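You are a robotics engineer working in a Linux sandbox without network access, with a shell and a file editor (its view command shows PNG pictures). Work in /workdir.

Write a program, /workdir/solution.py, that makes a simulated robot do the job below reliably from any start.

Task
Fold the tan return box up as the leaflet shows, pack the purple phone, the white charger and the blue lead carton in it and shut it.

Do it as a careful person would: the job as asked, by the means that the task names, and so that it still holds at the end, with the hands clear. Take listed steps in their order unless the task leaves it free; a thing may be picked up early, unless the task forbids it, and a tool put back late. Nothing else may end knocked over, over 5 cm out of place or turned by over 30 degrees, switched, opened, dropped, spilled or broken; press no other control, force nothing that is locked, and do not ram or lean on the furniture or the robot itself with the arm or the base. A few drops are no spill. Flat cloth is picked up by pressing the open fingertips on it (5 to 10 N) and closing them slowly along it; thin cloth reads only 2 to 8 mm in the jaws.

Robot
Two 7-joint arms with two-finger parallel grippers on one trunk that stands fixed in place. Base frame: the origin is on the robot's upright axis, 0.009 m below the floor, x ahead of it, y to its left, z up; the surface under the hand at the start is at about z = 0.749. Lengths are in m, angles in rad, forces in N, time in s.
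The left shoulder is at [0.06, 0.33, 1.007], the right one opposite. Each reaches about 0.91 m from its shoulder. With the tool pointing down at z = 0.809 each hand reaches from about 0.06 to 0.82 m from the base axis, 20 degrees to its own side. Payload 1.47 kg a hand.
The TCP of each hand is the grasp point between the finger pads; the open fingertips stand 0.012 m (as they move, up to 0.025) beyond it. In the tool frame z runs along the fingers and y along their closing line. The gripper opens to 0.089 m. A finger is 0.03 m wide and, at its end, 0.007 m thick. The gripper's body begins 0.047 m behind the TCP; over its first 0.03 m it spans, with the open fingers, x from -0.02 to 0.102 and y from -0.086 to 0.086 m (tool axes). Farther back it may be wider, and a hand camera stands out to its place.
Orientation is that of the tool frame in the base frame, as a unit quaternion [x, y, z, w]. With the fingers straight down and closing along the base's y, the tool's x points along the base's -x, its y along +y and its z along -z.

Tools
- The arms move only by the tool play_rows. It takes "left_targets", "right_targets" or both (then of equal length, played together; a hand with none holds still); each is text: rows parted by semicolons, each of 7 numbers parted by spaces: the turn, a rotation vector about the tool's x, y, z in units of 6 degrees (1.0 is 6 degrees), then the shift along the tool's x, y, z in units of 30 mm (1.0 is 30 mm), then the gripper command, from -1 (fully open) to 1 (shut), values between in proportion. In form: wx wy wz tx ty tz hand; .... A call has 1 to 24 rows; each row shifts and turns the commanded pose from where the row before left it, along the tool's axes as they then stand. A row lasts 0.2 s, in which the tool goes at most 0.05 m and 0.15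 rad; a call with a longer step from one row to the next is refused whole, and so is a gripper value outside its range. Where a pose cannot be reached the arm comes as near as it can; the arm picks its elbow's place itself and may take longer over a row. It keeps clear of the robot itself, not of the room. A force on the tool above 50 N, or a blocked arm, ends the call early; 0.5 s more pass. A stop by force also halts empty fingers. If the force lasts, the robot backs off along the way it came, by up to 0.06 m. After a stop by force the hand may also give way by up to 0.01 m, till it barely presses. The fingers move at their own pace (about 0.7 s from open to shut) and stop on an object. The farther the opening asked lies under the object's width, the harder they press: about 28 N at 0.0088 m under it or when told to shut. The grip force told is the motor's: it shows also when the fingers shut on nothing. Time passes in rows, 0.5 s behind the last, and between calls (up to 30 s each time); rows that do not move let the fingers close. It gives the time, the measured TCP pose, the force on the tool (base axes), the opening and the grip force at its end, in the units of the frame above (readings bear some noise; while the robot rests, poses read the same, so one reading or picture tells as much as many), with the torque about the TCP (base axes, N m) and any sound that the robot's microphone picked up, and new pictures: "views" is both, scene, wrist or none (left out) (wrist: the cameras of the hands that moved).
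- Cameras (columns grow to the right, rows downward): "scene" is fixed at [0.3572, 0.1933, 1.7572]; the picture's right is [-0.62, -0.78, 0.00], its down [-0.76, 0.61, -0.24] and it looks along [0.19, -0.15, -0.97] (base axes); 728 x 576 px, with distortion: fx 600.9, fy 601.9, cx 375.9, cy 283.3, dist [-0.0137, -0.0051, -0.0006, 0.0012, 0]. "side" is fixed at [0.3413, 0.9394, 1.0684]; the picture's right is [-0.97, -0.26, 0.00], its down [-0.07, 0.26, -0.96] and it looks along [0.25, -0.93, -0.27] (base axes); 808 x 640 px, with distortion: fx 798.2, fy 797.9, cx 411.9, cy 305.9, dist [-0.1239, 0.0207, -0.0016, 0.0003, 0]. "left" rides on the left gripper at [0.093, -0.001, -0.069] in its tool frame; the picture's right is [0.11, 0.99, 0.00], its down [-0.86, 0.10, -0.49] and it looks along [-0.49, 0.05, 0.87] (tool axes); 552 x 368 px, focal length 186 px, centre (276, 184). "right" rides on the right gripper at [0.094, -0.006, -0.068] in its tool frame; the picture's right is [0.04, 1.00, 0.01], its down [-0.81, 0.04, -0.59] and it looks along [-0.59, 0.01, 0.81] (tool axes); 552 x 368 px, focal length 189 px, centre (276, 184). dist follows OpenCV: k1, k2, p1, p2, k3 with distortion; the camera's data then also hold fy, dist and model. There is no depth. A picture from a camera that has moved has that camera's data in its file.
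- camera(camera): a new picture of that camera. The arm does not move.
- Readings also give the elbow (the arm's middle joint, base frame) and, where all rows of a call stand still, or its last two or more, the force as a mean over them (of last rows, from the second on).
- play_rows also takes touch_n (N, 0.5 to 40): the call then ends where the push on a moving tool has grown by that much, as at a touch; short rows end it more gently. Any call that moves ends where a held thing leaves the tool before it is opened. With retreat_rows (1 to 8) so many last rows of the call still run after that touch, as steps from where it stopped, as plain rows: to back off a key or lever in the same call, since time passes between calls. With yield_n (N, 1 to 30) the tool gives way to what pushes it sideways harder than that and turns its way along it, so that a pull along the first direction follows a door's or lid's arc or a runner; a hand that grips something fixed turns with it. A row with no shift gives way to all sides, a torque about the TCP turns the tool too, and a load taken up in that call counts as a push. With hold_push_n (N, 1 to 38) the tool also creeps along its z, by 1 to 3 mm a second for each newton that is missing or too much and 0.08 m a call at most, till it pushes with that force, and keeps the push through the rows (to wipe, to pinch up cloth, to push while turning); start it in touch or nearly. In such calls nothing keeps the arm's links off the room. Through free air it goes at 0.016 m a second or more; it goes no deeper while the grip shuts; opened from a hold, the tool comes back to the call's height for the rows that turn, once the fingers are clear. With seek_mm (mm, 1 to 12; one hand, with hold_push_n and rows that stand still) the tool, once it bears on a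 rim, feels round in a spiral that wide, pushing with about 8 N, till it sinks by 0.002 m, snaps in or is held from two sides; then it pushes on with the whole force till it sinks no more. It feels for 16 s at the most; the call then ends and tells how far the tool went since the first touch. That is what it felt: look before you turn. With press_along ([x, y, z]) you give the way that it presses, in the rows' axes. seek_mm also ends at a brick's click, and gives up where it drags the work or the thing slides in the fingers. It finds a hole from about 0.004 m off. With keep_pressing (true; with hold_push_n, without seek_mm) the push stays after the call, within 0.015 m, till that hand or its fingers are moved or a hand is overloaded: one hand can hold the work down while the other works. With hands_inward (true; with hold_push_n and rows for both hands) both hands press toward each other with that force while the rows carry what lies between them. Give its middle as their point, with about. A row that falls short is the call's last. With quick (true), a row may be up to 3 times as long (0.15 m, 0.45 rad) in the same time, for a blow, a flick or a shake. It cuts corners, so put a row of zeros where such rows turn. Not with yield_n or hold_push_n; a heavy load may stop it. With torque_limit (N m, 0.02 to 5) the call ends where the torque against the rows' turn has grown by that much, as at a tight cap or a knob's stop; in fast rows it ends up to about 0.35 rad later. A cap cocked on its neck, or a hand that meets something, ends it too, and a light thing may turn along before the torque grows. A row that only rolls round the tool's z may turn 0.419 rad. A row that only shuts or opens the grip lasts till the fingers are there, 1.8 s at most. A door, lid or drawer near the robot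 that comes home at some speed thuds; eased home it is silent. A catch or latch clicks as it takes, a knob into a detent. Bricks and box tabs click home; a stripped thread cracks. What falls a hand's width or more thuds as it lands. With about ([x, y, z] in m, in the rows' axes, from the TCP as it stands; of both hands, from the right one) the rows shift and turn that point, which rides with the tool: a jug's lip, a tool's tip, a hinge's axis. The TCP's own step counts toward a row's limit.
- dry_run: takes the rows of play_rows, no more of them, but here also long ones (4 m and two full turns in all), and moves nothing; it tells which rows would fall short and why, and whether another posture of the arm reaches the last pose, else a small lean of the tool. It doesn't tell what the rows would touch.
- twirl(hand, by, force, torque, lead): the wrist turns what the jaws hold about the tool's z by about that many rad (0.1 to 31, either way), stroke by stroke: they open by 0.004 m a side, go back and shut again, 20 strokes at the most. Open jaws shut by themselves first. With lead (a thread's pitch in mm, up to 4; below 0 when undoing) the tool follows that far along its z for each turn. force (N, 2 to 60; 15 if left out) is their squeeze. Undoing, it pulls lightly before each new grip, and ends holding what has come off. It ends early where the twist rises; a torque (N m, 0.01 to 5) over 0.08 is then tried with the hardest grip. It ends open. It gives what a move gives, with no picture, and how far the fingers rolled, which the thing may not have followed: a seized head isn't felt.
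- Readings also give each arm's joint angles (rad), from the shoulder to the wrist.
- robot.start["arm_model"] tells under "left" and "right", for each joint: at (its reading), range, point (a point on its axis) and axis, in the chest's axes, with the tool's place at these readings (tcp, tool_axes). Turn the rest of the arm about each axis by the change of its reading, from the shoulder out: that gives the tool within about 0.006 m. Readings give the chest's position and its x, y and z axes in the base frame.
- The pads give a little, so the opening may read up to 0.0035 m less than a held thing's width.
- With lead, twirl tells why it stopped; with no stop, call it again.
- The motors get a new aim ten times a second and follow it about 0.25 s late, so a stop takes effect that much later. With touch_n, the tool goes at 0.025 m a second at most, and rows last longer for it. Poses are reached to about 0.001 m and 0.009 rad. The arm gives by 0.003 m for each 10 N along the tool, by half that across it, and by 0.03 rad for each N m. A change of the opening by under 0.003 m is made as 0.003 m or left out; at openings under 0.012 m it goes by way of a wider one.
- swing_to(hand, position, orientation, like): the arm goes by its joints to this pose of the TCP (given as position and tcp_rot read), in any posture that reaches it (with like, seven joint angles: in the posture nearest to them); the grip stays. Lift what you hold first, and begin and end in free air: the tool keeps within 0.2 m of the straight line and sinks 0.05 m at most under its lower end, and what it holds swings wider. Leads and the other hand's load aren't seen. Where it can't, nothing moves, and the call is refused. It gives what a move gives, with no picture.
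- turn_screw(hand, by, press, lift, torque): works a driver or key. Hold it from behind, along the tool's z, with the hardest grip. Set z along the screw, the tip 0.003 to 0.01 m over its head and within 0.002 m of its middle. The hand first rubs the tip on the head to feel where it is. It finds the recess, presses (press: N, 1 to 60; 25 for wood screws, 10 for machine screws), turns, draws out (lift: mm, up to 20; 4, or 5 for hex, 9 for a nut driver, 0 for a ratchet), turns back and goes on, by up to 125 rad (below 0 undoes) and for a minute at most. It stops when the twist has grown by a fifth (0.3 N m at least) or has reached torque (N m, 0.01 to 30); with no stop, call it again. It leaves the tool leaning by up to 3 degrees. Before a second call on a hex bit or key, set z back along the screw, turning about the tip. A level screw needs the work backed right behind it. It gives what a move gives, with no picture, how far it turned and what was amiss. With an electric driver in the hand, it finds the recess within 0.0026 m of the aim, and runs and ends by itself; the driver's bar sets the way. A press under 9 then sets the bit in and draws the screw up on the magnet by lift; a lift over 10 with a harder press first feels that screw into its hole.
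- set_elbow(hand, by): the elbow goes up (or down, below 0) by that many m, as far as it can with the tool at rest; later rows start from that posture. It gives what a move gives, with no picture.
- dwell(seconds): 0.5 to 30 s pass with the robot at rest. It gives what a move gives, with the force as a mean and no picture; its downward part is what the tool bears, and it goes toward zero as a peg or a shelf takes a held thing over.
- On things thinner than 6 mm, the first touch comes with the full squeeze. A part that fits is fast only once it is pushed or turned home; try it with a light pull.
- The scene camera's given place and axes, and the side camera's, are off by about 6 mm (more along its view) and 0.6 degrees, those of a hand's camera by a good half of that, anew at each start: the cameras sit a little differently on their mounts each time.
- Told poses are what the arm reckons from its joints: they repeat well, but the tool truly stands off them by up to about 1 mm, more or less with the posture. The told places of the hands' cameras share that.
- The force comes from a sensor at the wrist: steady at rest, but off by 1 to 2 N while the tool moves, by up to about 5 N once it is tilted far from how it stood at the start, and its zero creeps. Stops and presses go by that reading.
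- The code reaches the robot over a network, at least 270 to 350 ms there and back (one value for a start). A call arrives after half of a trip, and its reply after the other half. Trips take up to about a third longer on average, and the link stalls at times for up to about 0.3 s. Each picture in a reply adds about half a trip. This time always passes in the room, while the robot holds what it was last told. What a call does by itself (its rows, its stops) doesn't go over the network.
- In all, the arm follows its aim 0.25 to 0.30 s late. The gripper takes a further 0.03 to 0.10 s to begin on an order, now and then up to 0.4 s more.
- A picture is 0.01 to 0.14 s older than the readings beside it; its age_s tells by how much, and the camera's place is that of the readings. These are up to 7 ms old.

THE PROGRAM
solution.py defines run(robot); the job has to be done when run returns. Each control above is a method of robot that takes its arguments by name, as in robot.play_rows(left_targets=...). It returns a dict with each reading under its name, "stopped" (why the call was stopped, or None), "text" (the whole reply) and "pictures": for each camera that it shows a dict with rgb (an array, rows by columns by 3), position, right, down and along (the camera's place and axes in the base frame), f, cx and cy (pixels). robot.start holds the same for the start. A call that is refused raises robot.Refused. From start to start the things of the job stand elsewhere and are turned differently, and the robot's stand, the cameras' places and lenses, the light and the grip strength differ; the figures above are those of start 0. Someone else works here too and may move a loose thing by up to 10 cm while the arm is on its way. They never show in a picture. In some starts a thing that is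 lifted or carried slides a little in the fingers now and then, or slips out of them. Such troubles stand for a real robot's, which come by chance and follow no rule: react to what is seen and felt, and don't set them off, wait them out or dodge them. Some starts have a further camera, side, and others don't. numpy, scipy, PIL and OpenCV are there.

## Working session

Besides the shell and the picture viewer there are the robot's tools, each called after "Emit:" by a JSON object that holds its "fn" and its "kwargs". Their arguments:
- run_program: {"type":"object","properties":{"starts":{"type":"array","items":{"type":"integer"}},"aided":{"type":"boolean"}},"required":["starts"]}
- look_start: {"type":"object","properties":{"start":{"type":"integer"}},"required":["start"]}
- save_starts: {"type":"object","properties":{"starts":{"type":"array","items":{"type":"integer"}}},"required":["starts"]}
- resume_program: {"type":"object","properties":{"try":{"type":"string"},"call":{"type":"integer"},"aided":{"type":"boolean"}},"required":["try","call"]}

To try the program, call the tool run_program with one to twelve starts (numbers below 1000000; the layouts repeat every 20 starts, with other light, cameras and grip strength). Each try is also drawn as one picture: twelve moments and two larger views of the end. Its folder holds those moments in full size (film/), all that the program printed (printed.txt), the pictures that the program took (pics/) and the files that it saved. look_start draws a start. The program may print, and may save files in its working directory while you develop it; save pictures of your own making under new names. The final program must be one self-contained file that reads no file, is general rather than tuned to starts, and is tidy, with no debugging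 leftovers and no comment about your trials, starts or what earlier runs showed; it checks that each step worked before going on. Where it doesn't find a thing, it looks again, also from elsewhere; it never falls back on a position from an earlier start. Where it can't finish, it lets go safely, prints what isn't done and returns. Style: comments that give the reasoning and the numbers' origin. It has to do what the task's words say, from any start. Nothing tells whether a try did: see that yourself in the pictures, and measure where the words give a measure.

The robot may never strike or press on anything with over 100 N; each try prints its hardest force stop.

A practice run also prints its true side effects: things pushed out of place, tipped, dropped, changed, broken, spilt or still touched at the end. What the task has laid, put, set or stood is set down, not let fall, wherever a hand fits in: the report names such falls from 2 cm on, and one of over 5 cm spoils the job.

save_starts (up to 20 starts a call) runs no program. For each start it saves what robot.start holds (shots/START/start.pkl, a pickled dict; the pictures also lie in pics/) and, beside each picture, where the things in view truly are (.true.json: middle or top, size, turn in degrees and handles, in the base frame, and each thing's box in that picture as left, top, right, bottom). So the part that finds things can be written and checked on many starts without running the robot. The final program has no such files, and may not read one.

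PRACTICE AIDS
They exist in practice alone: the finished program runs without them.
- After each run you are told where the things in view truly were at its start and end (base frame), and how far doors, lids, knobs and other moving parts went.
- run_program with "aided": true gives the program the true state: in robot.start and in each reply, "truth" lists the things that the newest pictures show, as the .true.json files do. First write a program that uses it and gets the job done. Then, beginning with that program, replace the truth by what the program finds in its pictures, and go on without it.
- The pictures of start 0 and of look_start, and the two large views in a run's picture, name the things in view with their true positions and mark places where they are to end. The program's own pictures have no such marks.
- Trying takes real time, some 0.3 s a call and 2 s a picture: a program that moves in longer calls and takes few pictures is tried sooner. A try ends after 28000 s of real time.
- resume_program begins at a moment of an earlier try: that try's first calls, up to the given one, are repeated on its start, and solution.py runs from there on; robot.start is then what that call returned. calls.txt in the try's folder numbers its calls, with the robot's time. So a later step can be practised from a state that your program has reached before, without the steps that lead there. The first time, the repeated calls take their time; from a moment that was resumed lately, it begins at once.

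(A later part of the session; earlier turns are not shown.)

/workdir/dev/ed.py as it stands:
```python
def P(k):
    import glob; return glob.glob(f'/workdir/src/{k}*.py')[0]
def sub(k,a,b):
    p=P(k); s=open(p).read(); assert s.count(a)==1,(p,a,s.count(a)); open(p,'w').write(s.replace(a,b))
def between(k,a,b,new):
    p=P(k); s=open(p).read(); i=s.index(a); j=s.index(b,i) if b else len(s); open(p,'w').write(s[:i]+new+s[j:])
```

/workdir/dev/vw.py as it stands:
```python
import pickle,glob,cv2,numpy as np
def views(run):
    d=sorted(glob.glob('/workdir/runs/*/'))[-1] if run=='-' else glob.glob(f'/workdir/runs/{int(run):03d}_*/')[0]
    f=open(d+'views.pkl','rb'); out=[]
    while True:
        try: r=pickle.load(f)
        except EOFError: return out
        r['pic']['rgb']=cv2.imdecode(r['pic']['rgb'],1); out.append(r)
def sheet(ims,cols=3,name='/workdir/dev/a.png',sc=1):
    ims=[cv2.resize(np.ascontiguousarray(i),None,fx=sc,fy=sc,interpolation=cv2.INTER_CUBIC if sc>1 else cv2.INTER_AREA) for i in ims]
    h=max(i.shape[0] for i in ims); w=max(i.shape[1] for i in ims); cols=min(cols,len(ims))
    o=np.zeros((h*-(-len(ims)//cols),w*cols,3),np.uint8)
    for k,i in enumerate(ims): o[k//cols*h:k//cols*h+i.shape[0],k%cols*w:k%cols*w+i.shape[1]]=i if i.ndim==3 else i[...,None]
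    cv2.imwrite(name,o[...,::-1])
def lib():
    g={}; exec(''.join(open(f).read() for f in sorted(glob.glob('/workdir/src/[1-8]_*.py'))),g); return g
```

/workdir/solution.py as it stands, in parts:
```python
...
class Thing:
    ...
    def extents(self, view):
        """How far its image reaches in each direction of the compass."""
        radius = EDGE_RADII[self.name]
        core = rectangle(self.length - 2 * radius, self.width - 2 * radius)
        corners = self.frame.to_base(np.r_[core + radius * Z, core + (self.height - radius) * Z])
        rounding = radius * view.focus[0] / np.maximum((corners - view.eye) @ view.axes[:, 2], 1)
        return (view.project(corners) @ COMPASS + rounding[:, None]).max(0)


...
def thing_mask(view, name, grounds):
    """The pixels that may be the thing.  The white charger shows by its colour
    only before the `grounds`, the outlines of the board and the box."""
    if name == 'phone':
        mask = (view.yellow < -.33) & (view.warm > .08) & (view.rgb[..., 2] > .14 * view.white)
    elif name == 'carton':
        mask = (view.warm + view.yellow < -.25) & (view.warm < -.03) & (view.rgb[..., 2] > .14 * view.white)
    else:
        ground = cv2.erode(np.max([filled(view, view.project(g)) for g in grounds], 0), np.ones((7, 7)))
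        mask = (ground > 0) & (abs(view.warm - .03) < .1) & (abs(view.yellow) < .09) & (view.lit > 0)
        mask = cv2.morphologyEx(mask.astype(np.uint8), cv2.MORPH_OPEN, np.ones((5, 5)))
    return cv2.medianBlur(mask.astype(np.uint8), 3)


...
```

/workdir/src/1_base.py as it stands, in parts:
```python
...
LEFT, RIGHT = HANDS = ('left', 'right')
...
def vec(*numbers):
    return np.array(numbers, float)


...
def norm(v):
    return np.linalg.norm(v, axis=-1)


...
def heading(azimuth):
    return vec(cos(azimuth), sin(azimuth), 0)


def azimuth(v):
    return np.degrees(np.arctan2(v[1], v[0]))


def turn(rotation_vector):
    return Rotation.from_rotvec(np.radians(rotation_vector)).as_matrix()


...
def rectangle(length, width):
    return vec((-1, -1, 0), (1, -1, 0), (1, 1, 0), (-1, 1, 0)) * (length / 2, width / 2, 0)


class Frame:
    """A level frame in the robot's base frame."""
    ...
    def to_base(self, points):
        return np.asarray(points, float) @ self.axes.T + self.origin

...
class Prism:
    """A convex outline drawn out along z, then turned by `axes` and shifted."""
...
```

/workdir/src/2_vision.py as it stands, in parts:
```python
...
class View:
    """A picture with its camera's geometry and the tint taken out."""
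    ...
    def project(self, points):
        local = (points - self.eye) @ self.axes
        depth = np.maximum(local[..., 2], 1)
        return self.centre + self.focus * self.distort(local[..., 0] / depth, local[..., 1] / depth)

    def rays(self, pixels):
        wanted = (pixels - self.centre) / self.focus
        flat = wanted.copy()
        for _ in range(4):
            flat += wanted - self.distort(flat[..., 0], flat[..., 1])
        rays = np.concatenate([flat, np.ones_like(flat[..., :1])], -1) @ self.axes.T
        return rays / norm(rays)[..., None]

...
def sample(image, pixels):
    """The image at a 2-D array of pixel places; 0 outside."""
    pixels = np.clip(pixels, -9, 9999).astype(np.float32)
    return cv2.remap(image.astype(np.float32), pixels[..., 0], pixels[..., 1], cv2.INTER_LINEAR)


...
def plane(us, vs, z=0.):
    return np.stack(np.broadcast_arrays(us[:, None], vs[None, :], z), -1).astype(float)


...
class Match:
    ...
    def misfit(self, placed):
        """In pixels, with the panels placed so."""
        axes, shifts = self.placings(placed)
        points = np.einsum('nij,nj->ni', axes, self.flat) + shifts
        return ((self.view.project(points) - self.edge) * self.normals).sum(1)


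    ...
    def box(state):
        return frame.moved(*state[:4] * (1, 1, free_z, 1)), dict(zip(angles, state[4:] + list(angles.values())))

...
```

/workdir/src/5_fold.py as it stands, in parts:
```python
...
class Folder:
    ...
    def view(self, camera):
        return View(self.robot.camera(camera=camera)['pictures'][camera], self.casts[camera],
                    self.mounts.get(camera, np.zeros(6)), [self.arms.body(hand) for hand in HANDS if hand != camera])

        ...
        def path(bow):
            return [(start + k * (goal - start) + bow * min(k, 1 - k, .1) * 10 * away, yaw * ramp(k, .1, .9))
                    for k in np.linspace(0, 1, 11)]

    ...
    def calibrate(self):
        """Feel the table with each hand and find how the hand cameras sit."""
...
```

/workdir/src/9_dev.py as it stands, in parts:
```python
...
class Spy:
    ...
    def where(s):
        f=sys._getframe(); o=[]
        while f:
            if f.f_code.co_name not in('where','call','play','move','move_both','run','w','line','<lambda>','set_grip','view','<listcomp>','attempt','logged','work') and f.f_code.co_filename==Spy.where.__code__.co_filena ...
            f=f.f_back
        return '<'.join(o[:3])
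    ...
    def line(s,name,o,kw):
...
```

```bash
cd /workdir; sed -i "s|glob.glob(f'/workdir/runs/{int(run):03d}_\*/')\[0\]|glob.glob('/workdir/runs/%03d_start%s/'%(int(str(run).split('.')[0]),(str(run).split('.')+['*'])[1]))[0]|" dev/vw.py && for f in t v mk; do sed -i -E "s|glob.glob\(f'/workdir/runs/\{int\((a\[[12]\])\):03d\}_\*/'\)\[0\]|glob.glob('/workdir/runs/%03d_start%s/'%(int(\1.split('.')[0]),(\1.split('.')+['*'])[1]))[0]|" $f; done; cd dev && python3 - <<'E'
from vw import *
ims=[]
for k in (0,1,3):
  for s in (21,22,23,26,28):
    V=[v for v in views(f'66.{s}') if v['where']=='']
    ims.append(V[k]['pic']['rgb'][70:250,176:376])
sheet(ims,5,sc=1.3)
E
```

```text
(no output)
```

View /workdir/dev/a.png

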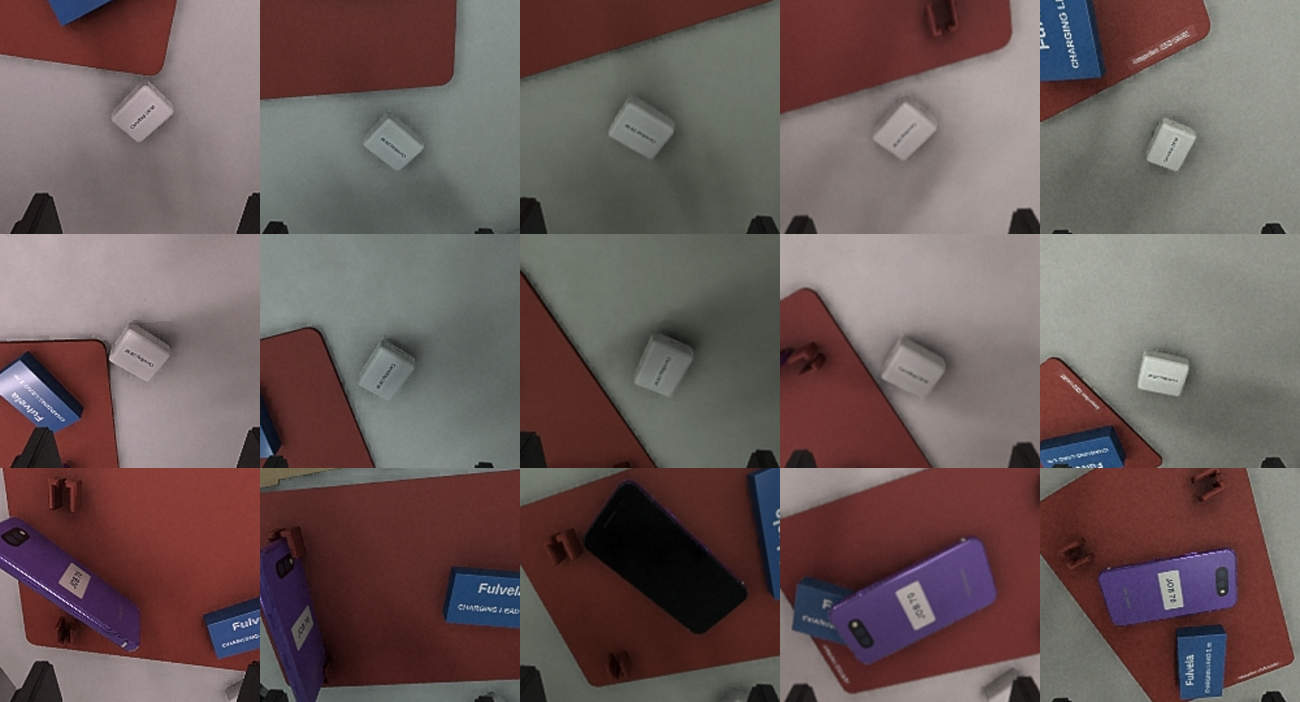

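```bash
cd /workdir/dev && cat > t6.py <<'E'
from vw import *
g=lib(); globals().update(g)
def mv(v): return View(v['pic'],v['cast'],v['mounts'].get(v['cam'],np.zeros(6)))
if __name__=='__main__':
  ims=[]
  L=[[v for v in views(f'66.{s}') if v['where']==''][k] for s,k in ((21,1),(22,1),(23,0),(26,1),(28,2),(23,4),(23,5),(21,4))]+[v for v in views(64) if v['cam']=='right'][-4:-3]
  for v in L:
    w=mv(v); G=cv2.GaussianBlur(w.grey,(0,0),.8)
    op=cv2.morphologyEx(G,cv2.MORPH_OPEN,cv2.getStructuringElement(cv2.MORPH_ELLIPSE,(55,55)))
    grey=(abs(w.warm - .03) < .1) & (abs(w.yellow) < .09) & (w.lit > 0)
    m=cv2.morphologyEx((grey&(G>1.15*op)).astype(np.uint8),cv2.MORPH_OPEN,np.ones((5,5)))
    d=cv2.morphologyEx((w.grey<.16*w.white).astype(np.uint8),cv2.MORPH_OPEN,np.ones((5,5)))
    im=np.clip(w.rgb/w.white*170,0,255).astype(np.uint8)
    for mm,c in ((m,(0,255,0)),(d,(255,255,0))): cv2.drawContours(im,cv2.findContours(mm,cv2.RETR_LIST,cv2.CHAIN_APPROX_NONE)[0],-1,c,1)
    ims.append(im)
  sheet(ims,3,sc=.85)
E
python3 t6.py
```

```text
(no output)
```

View /workdir/dev/a.png

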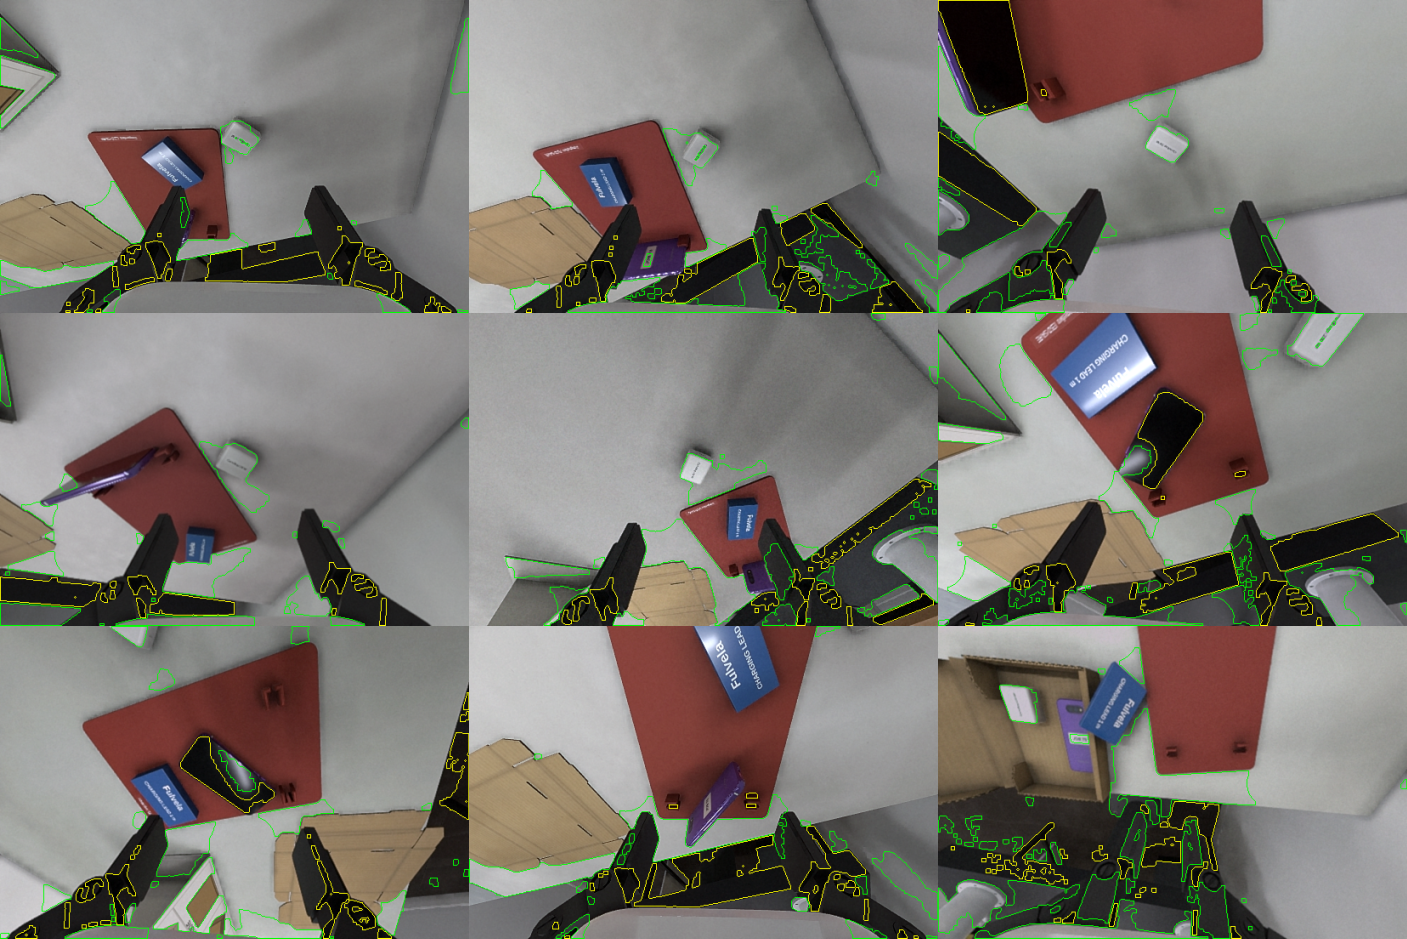

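```bash
cd /workdir && cat > src/3_things.py <<'E'
# ---------------------------------------------------------------- seeing the three things

# Usual length, width and thickness; each thing may be some percent larger or smaller as a whole.
SIZES = {'phone': (124, 58, 8.5), 'charger': (44, 36.5, 22), 'carton': (82, 46.5, 18)}
EDGE_RADII = {'phone': 4, 'charger': 4, 'carton': 1}
COMPASS = np.array([heading(angle)[:2] for angle in range(0, 360, 10)]).T


class Thing:
    """A block whose measure number `up` is the one nearest to upright.  Its axes
    run along its length, width and height as it lies."""

    def __init__(self, name, up, middle, axes, scale=1.):
        self.name, self.up, self.middle, self.axes, self.scale = name, up, middle, axes, scale
        self.size = self.length, self.width, self.height = scale * np.r_[np.delete(SIZES[name], up), SIZES[name][up]]

    def corners(self, inset=0):
        return self.middle + vec(*itertools.product((-1, 1), repeat=3)) * (self.size / 2 - inset) @ self.axes.T

    def prism(self):
        return Prism(rectangle(self.length, self.width)[:, :2], self.height, self.axes,
                     self.middle - self.height / 2 * self.axes[:, 2])

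    def extents(self, view):
        """How far its image reaches in each direction of the compass."""
        radius = EDGE_RADII[self.name]
        corners = self.corners(radius)
        rounding = radius * view.focus[0] / np.maximum((corners - view.eye) @ view.axes[:, 2], 1)
        return (view.project(corners) @ COMPASS + rounding[:, None]).max(0)


def filled(view, pixels):
    mask = np.zeros(view.grey.shape, np.uint8)
    return cv2.fillConvexPoly(mask, cv2.convexHull(np.clip(pixels, -9999, 9999).round().astype(np.int32)), 1)


def morph(mask, operation, size):
    return cv2.morphologyEx(mask.astype(np.uint8), operation, cv2.getStructuringElement(cv2.MORPH_ELLIPSE, (size, size)))


def thing_mask(view, name, grounds):
    """The pixels that may be the thing."""
    if name == 'phone':
        purple = (view.yellow < -.33) & (view.warm > .08) & (view.rgb[..., 2] > .14 * view.white)
        mask = purple | morph((view.grey < .15 * view.white) & (view.red < .5), cv2.MORPH_OPEN, 7)
    elif name == 'carton':
        mask = (view.warm + view.yellow < -.25) & (view.warm < -.03) & (view.rgb[..., 2] > .14 * view.white)
    else:
        # White shows by its colour only before the `grounds`, the board and the box.
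        # On the plain table, which is as white, it shows by its edges.
        white = (abs(view.warm - .03) < .1) & (abs(view.yellow) < .09) & (view.lit > 0)
        ground = morph(np.max([filled(view, view.project(g)) for g in grounds], 0), cv2.MORPH_ERODE, 7)
        steps = cv2.morphologyEx(np.log(cv2.GaussianBlur(view.grey, (0, 0), .7)), cv2.MORPH_GRADIENT, None)
        edges = (steps > .07) & morph(morph(white, cv2.MORPH_CLOSE, 3), cv2.MORPH_ERODE, 9)
        mask = morph(morph(morph(ground & white, cv2.MORPH_OPEN, 5) | edges, cv2.MORPH_CLOSE, 17), cv2.MORPH_OPEN, 7)
        mask &= ground | morph(mask, cv2.MORPH_ERODE, 5)
    return cv2.medianBlur(mask.astype(np.uint8), 3)


def patch_extents(view, mask, thing):
    """The extents of the largest patch round the line of sight to a thing, or None."""
    rows, columns = np.nonzero(mask)
    pixels = np.c_[columns, rows]
    labels = cv2.connectedComponents(cv2.dilate(mask, None))[1][rows, columns]
    near = norm(np.cross(view.rays(pixels), thing.middle - view.eye)) < thing.size.max() / 2
    if near.sum() < 30:
        return None
    return (pixels[labels == np.bincount(labels[near]).argmax()] @ COMPASS).max(0) + 1.3


def fit_thing(views, masks, name, spot):
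    """The block near a spot that best explains the patches, or None where none does.

    Glare and things in front take bites out of a patch, so extents that
    disagree count for little.  A level block is preferred to a tilted one.
    """
    guesses = [Thing(name, up, spot, turn(yaw * Z)) for yaw in (0, 45, 90, 135) for up in range(3)
               if SIZES[name][up] < 60]
    seen = [(view, patch_extents(view, mask, guesses[0])) for view, mask in zip(views, masks)]
    seen = [pair for pair in seen if pair[1] is not None]
    if len(seen) < 2:
        return None

    def changed(guess, change):
        return Thing(name, guess.up, spot + change[:3], turn(change[3:6]) @ guess.axes, 1 + change[6] / 100)

    def errors(change, guess, tilt_weight):
        thing = changed(guess, change)
        return np.concatenate([thing.extents(view) - extents for view, extents in seen]
                              + [tilt_weight * thing.axes[:2, 2], change[6:] / 4])

    fits = []
    for guess in guesses:
        rough = least_squares(errors, np.zeros(7), loss='soft_l1', max_nfev=15, args=(guess, 20))
        fits.append((least_squares(errors, rough.x, loss='cauchy', max_nfev=15, args=(guess, 60)), guess))
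    fit, guess = min(fits, key=lambda pair: pair[0].cost)
    thing = changed(guess, fit.x)
    return thing if np.mean(abs(fit.fun) < 2) > .6 and abs(thing.scale - 1) < .17 else None


def find_thing(views, name, grounds, points):
    """Seek a thing at those of the points where the views agree on its colour."""
    masks = [thing_mask(view, name, grounds) for view in views]
    votes = sum(np.sqrt(cv2.blur(sample(mask, view.project(points)), (9, 9)).clip(0)) for view, mask in zip(views, masks))
    for _ in range(3):
        spot = points[np.unravel_index(votes.argmax(), votes.shape)]
        if thing := fit_thing(views, masks, name, spot):
            return thing
        votes[norm(points - spot) < 50] = 0
    return None


E
cd dev && cat > t7.py <<'E'
import sys,time
from t6 import *
np.set_printoptions(precision=1,suppress=True,linewidth=200)
def draw(w,m,t,crop=90):
    im=np.clip(w.rgb/w.white*170,0,255).astype(np.uint8); im=cv2.resize(im,None,fx=2,fy=2); m2=cv2.resize(m,None,fx=2,fy=2,interpolation=0)
    cv2.drawContours(im,cv2.findContours(m2,cv2.RETR_LIST,cv2.CHAIN_APPROX_NONE)[0],-1,(0,255,0),1); c=np.array([552,368])
    if t:
        P=(w.project(t.corners())*2+.5).round().astype(int); c=P.mean(0).astype(int)
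        for i in range(8):
            for b in (1,2,4):
                if i&b: cv2.line(im,tuple(map(int,P[i])),tuple(map(int,P[i^b])),(255,255,0),1)
    c=np.clip(c,crop,(1104-crop,736-crop)); return im[c[1]-crop:c[1]+crop,c[0]-crop:c[0]+crop]
def test(V,name,ims,crop=90):
    W=[mv(v) for v in V]; v=V[-1]; f=Frame(*v['frame']); floor=rectangle(188,146); b=v['board'].copy(); b[:,2]=f.origin[2]+6
    G=[b,f.to_base(np.r_[floor,floor+40*Z])]; s=np.arange(-150.,150,4); pts=np.r_[v['poses']['right'][0][:2],f.origin[2]]+plane(s,s,18)
    t0=time.time(); t=find_thing(W,name,G,pts); T=[x for n,x in v['T'].items() if name in n][0]
    print(name,'%.1fs'%(time.time()-t0),None if not t else (t.middle-1000*vec(*T['centre']),t.up,'tilt %.0f'%np.degrees(np.arccos(t.axes[2,2])),'yaw %.0f/%.0f'%(azimuth(t.axes[:,0]),T['yaw']),'z',np.ptp(t.corners(2)[:,2]).round()+4,round(1000*np.ptp(T['foot_top_z'])),np.sort(t.size),sorted(round(1000*x) for x in T['size'])))
    ims+= [draw(w,thing_mask(w,name,G),t,crop) for w in W]
if __name__=='__main__':
  ims=[]
  for k,name in enumerate(('charger','phone','carton')):
    for s in (21,22,23,26,28):
        test([v for v in views(f'66.{s}') if v['where']==''][3*k:3*k+3],name,ims if name in sys.argv else [],70 if k==0 else 130)
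  test([v for v in views(64) if v['cam']=='right'][-4:-1],'carton',ims if 'carton' in sys.argv else [],130)
  if ims: sheet(ims,6)
E
python3 t7.py charger
```

```text
charger 0.7s None
charger 0.9s None
charger 0.7s None
charger 0.8s None
charger 1.0s None
phone 0.8s None
phone 0.8s None
phone 0.2s (array([ 0.7, -0.2, -3.3]), 2, 'tilt 1', 'yaw 107/18', 'z', np.float64(10.0), 8, array([  8.6,  58.8, 125.7]), [9, 60, 127])
phone 0.2s (array([0.1, 0.4, 4.8]), 2, 'tilt 12', 'yaw 46/-45', 'z', np.float64(33.0), 36, array([  8.6,  58.4, 124.8]), [9, 61, 130])
phone 0.3s (array([-0.3, -2.4, -1.6]), 2, 'tilt 1', 'yaw -151/118', 'z', np.float64(10.0), 8, array([  8.3,  56.5, 120.7]), [8, 56, 119])
carton 0.8s None
carton 0.8s None
carton 0.2s (array([ 0.8, -0.7, -2.6]), 2, 'tilt 7', 'yaw 107/107', 'z', np.float64(32.0), 30, array([19.8, 51.2, 90.3]), [17, 50, 88])
carton 0.8s None
carton 0.7s None
carton 0.2s (array([-0.2, -1.1, -1. ]), 2, 'tilt 40', 'yaw 161/161', 'z', np.float64(66.0), 64, array([19.3, 49.8, 87.8]), [18, 49, 87])
```

View /workdir/dev/a.png

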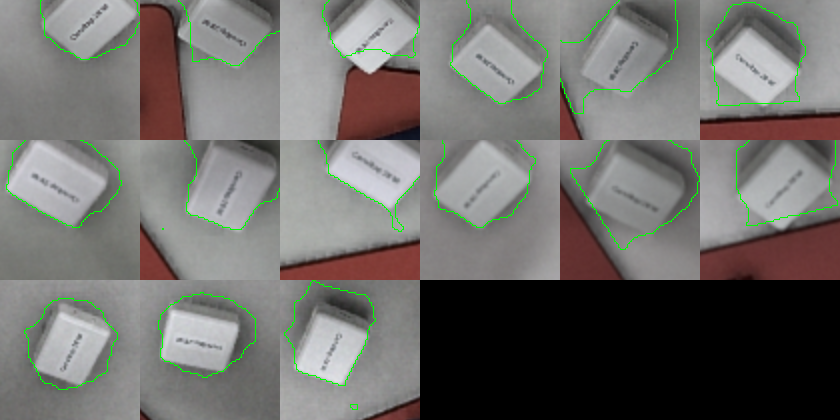

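```bash
cd /workdir && python3 - <<'E'
import sys; sys.path.insert(0,'dev')
from ed import *
between(3,"        steps = cv2.morphologyEx(np.log","    return cv2.medianBlur",'''        inner = morph(white, cv2.MORPH_ERODE, 5).astype(np.float32)
        around = cv2.GaussianBlur(view.grey * inner, (0, 0), 3) / (cv2.GaussianBlur(inner, (0, 0), 3) + 1e-6)
        rims = morph(inner * cv2.GaussianBlur(view.grey, (0, 0), .5) > 1.035 * around, cv2.MORPH_CLOSE, 3)
        _, labels, stats, _ = cv2.connectedComponentsWithStats(rims)
        rims &= stats[labels, 4] > 20
        mask = morph(morph(morph(ground & white, cv2.MORPH_OPEN, 5) | rims, cv2.MORPH_CLOSE, 17), cv2.MORPH_OPEN, 7)
''')
sub(3,"it shows by its edges.","it shows by its rims, which are lighter than its shadow.")
E
cd dev; python3 t7.py charger | head -5
```

```text
charger 0.4s None
charger 0.7s None
charger 0.4s (array([-0.1, -0.2, -1.4]), 2, 'tilt 0', 'yaw 113/116', 'z', np.float64(22.0), 21, array([21.7, 36. , 43.4]), [21, 36, 44])
charger 0.4s (array([-0.3,  1.5, 10.8]), 2, 'tilt 27', 'yaw 71/-109', 'z', np.float64(33.0), 23, array([19.5, 32.4, 39.1]), [23, 36, 44])
charger 0.4s (array([-1.7, -1.8,  2.3]), 2, 'tilt 21', 'yaw 84/85', 'z', np.float64(33.0), 21, array([20.1, 33.4, 40.3]), [21, 34, 42])
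```

View /workdir/dev/a.png

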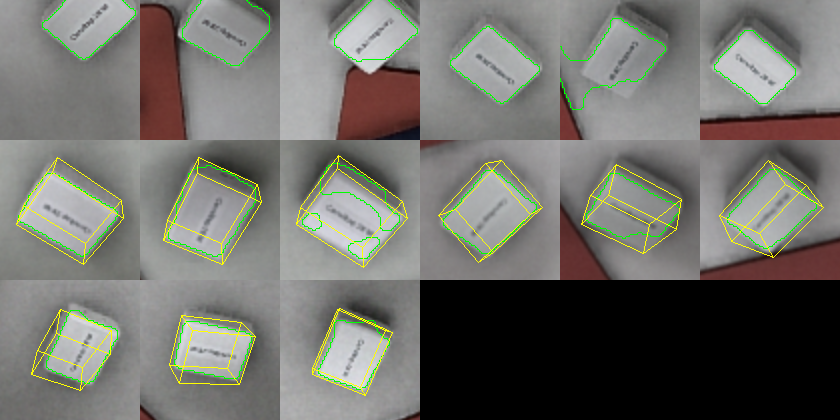

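```bash
cd /workdir && python3 - <<'E'
import sys; sys.path.insert(0,'dev')
from ed import *
between(3,"    def extents(self, view):","def filled",'''    def misfit(self, view, extents):
        """How far its image reaches beyond a patch's extents in the directions of the compass."""
        radius = EDGE_RADII[self.name]
        corners = self.corners(radius)
        rounding = radius * view.focus[0] / np.maximum((corners - view.eye) @ view.axes[:, 2], 1)
        excess = view.project(corners) @ COMPASS + rounding[:, None] - extents
        whole, top = excess.max(0), excess[1::2].max(0) - .5
        # The charger's shaded sides may be lost against the table.
        return np.where(abs(top) + .7 < abs(whole), top, whole) if self.name == 'charger' else whole


''')
sub(3,"thing.extents(view) - extents for view, extents in seen","thing.misfit(*pair) for pair in seen")
sub(3,"cv2.MORPH_CLOSE, 17), cv2.MORPH_OPEN, 7)","cv2.MORPH_CLOSE, 21), cv2.MORPH_OPEN, 7)")
E
cd dev; cat > t8.py <<'E'
from t6 import *
import pickle
M={}
for s in (21,22,23,26,28):
    V=views(f'66.{s}'); f=Frame(*V[-1]['frame'])
    R=sorted([mv(v) for v in V if v['cam']=='right'],key=lambda w:-w.tan.sum())[:8]; L=[mv(v) for v in V if v['cam']=='left']
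    try: M[s]=calibrate({LEFT:L,RIGHT:R},f)[0]; print(s,M[s][RIGHT].round(1))
    except Trouble as t: print(s,t); M[s]={}
    o=open(glob.glob(f'../runs/066_start{s}/')[0]+'views2.pkl','wb')
pickle.dump(M,open('m66.pkl','wb'))
E
python3 t8.py; sed -i "s|test(\[v for v in views(f'66.{s}') if|test([dict(v,mounts=pickle.load(open('m66.pkl','rb'))[s]) for v in views(f'66.{s}') if|; s/np.ptp(t.corners(2)\[:,2\]).round()+4/round(np.ptp(t.corners(2)[:,2]))+4/" t7.py; python3 t7.py carton
```

```text
21 [ 4.2 -1.7  2.2 -0.   0.4 -0.1]
22 [ 8.2 -2.5 -6.6 -0.2 -0.  -0.2]
23 [ 1.2  0.   3.8 -0.1 -0.1 -0.3]
26 [-0.2 -2.1 -2.  -0.3  0.1  0.4]
28 [-3.  -0.7  1.2 -0.5 -0.2  0.6]
charger 0.4s (array([ 1.7, -0.2, -1.5]), 2, 'tilt 7', 'yaw 25/27', 'z', 26, 20, array([21.2, 35.2, 42.5]), [21, 36, 43])
charger 0.4s (array([-0.5, -0.4,  0.5]), 2, 'tilt 1', 'yaw 96/96', 'z', 22, 21, array([20.9, 34.7, 41.8]), [21, 35, 43])
charger 0.5s (array([-0.3,  0.1, -0.8]), 2, 'tilt 1', 'yaw 115/116', 'z', 22, 21, array([21.7, 36. , 43.4]), [21, 36, 44])
charger 0.4s (array([-0.2,  0.6,  2.4]), 2, 'tilt 2', 'yaw 72/-109', 'z', 23, 23, array([21.2, 35.2, 42.5]), [23, 36, 44])
charger 0.4s (array([-0.6,  1.4, -0.8]), 2, 'tilt 1', 'yaw 85/85', 'z', 22, 21, array([21. , 34.9, 42.1]), [21, 34, 42])
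phone 0.3s (array([ 2.2,  0.4, -1.1]), 1, 'tilt 2', 'yaw -60/42', 'z', 61, 61, array([  8.6,  58.9, 125.8]), [9, 60, 129])
phone 0.3s (array([-2.9,  1.8, -1.6]), 1, 'tilt 4', 'yaw 52/-37', 'z', 65, 63, array([  9.1,  61.9, 132.4]), [9, 63, 134])
phone 0.2s (array([ 0.2, -0.6, -1.6]), 2, 'tilt 1', 'yaw 108/18', 'z', 10, 8, array([  8.4,  57.3, 122.5]), [9, 60, 127])
phone 0.2s (array([0.1, 0.3, 2.2]), 2, 'tilt 12', 'yaw 45/-45', 'z', 34, 36, array([  8.7,  59.6, 127.5]), [9, 61, 130])
phone 0.2s (array([-0.1,  0. ,  0.9]), 2, 'tilt 1', 'yaw -152/118', 'z', 10, 8, array([  8.1,  55.6, 118.8]), [8, 56, 119])
carton 0.3s (array([0.6, 0.4, 0. ]), 2, 'tilt 12', 'yaw 14/13', 'z', 33, 36, array([17.1, 44.1, 77.8]), [18, 44, 79])
carton 0.2s (array([0.2, 0. , 0.7]), 2, 'tilt 1', 'yaw 134/-46', 'z', 18, 19, array([16.8, 43.3, 76.4]), [19, 43, 77])
carton 0.3s (array([ 0.4, -0.9, -1.7]), 2, 'tilt 8', 'yaw 108/107', 'z', 32, 30, array([19.4, 50.1, 88.3]), [17, 50, 88])
carton 0.8s None
carton 0.3s (array([0.1, 0.4, 0.6]), 2, 'tilt 0', 'yaw 62/62', 'z', 18, 18, array([17.9, 46.3, 81.7]), [18, 46, 82])
carton 0.3s (array([-0.2, -1.1, -1. ]), 2, 'tilt 40', 'yaw 161/161', 'z', 66, 64, array([19.3, 49.8, 87.8]), [18, 49, 87])
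```

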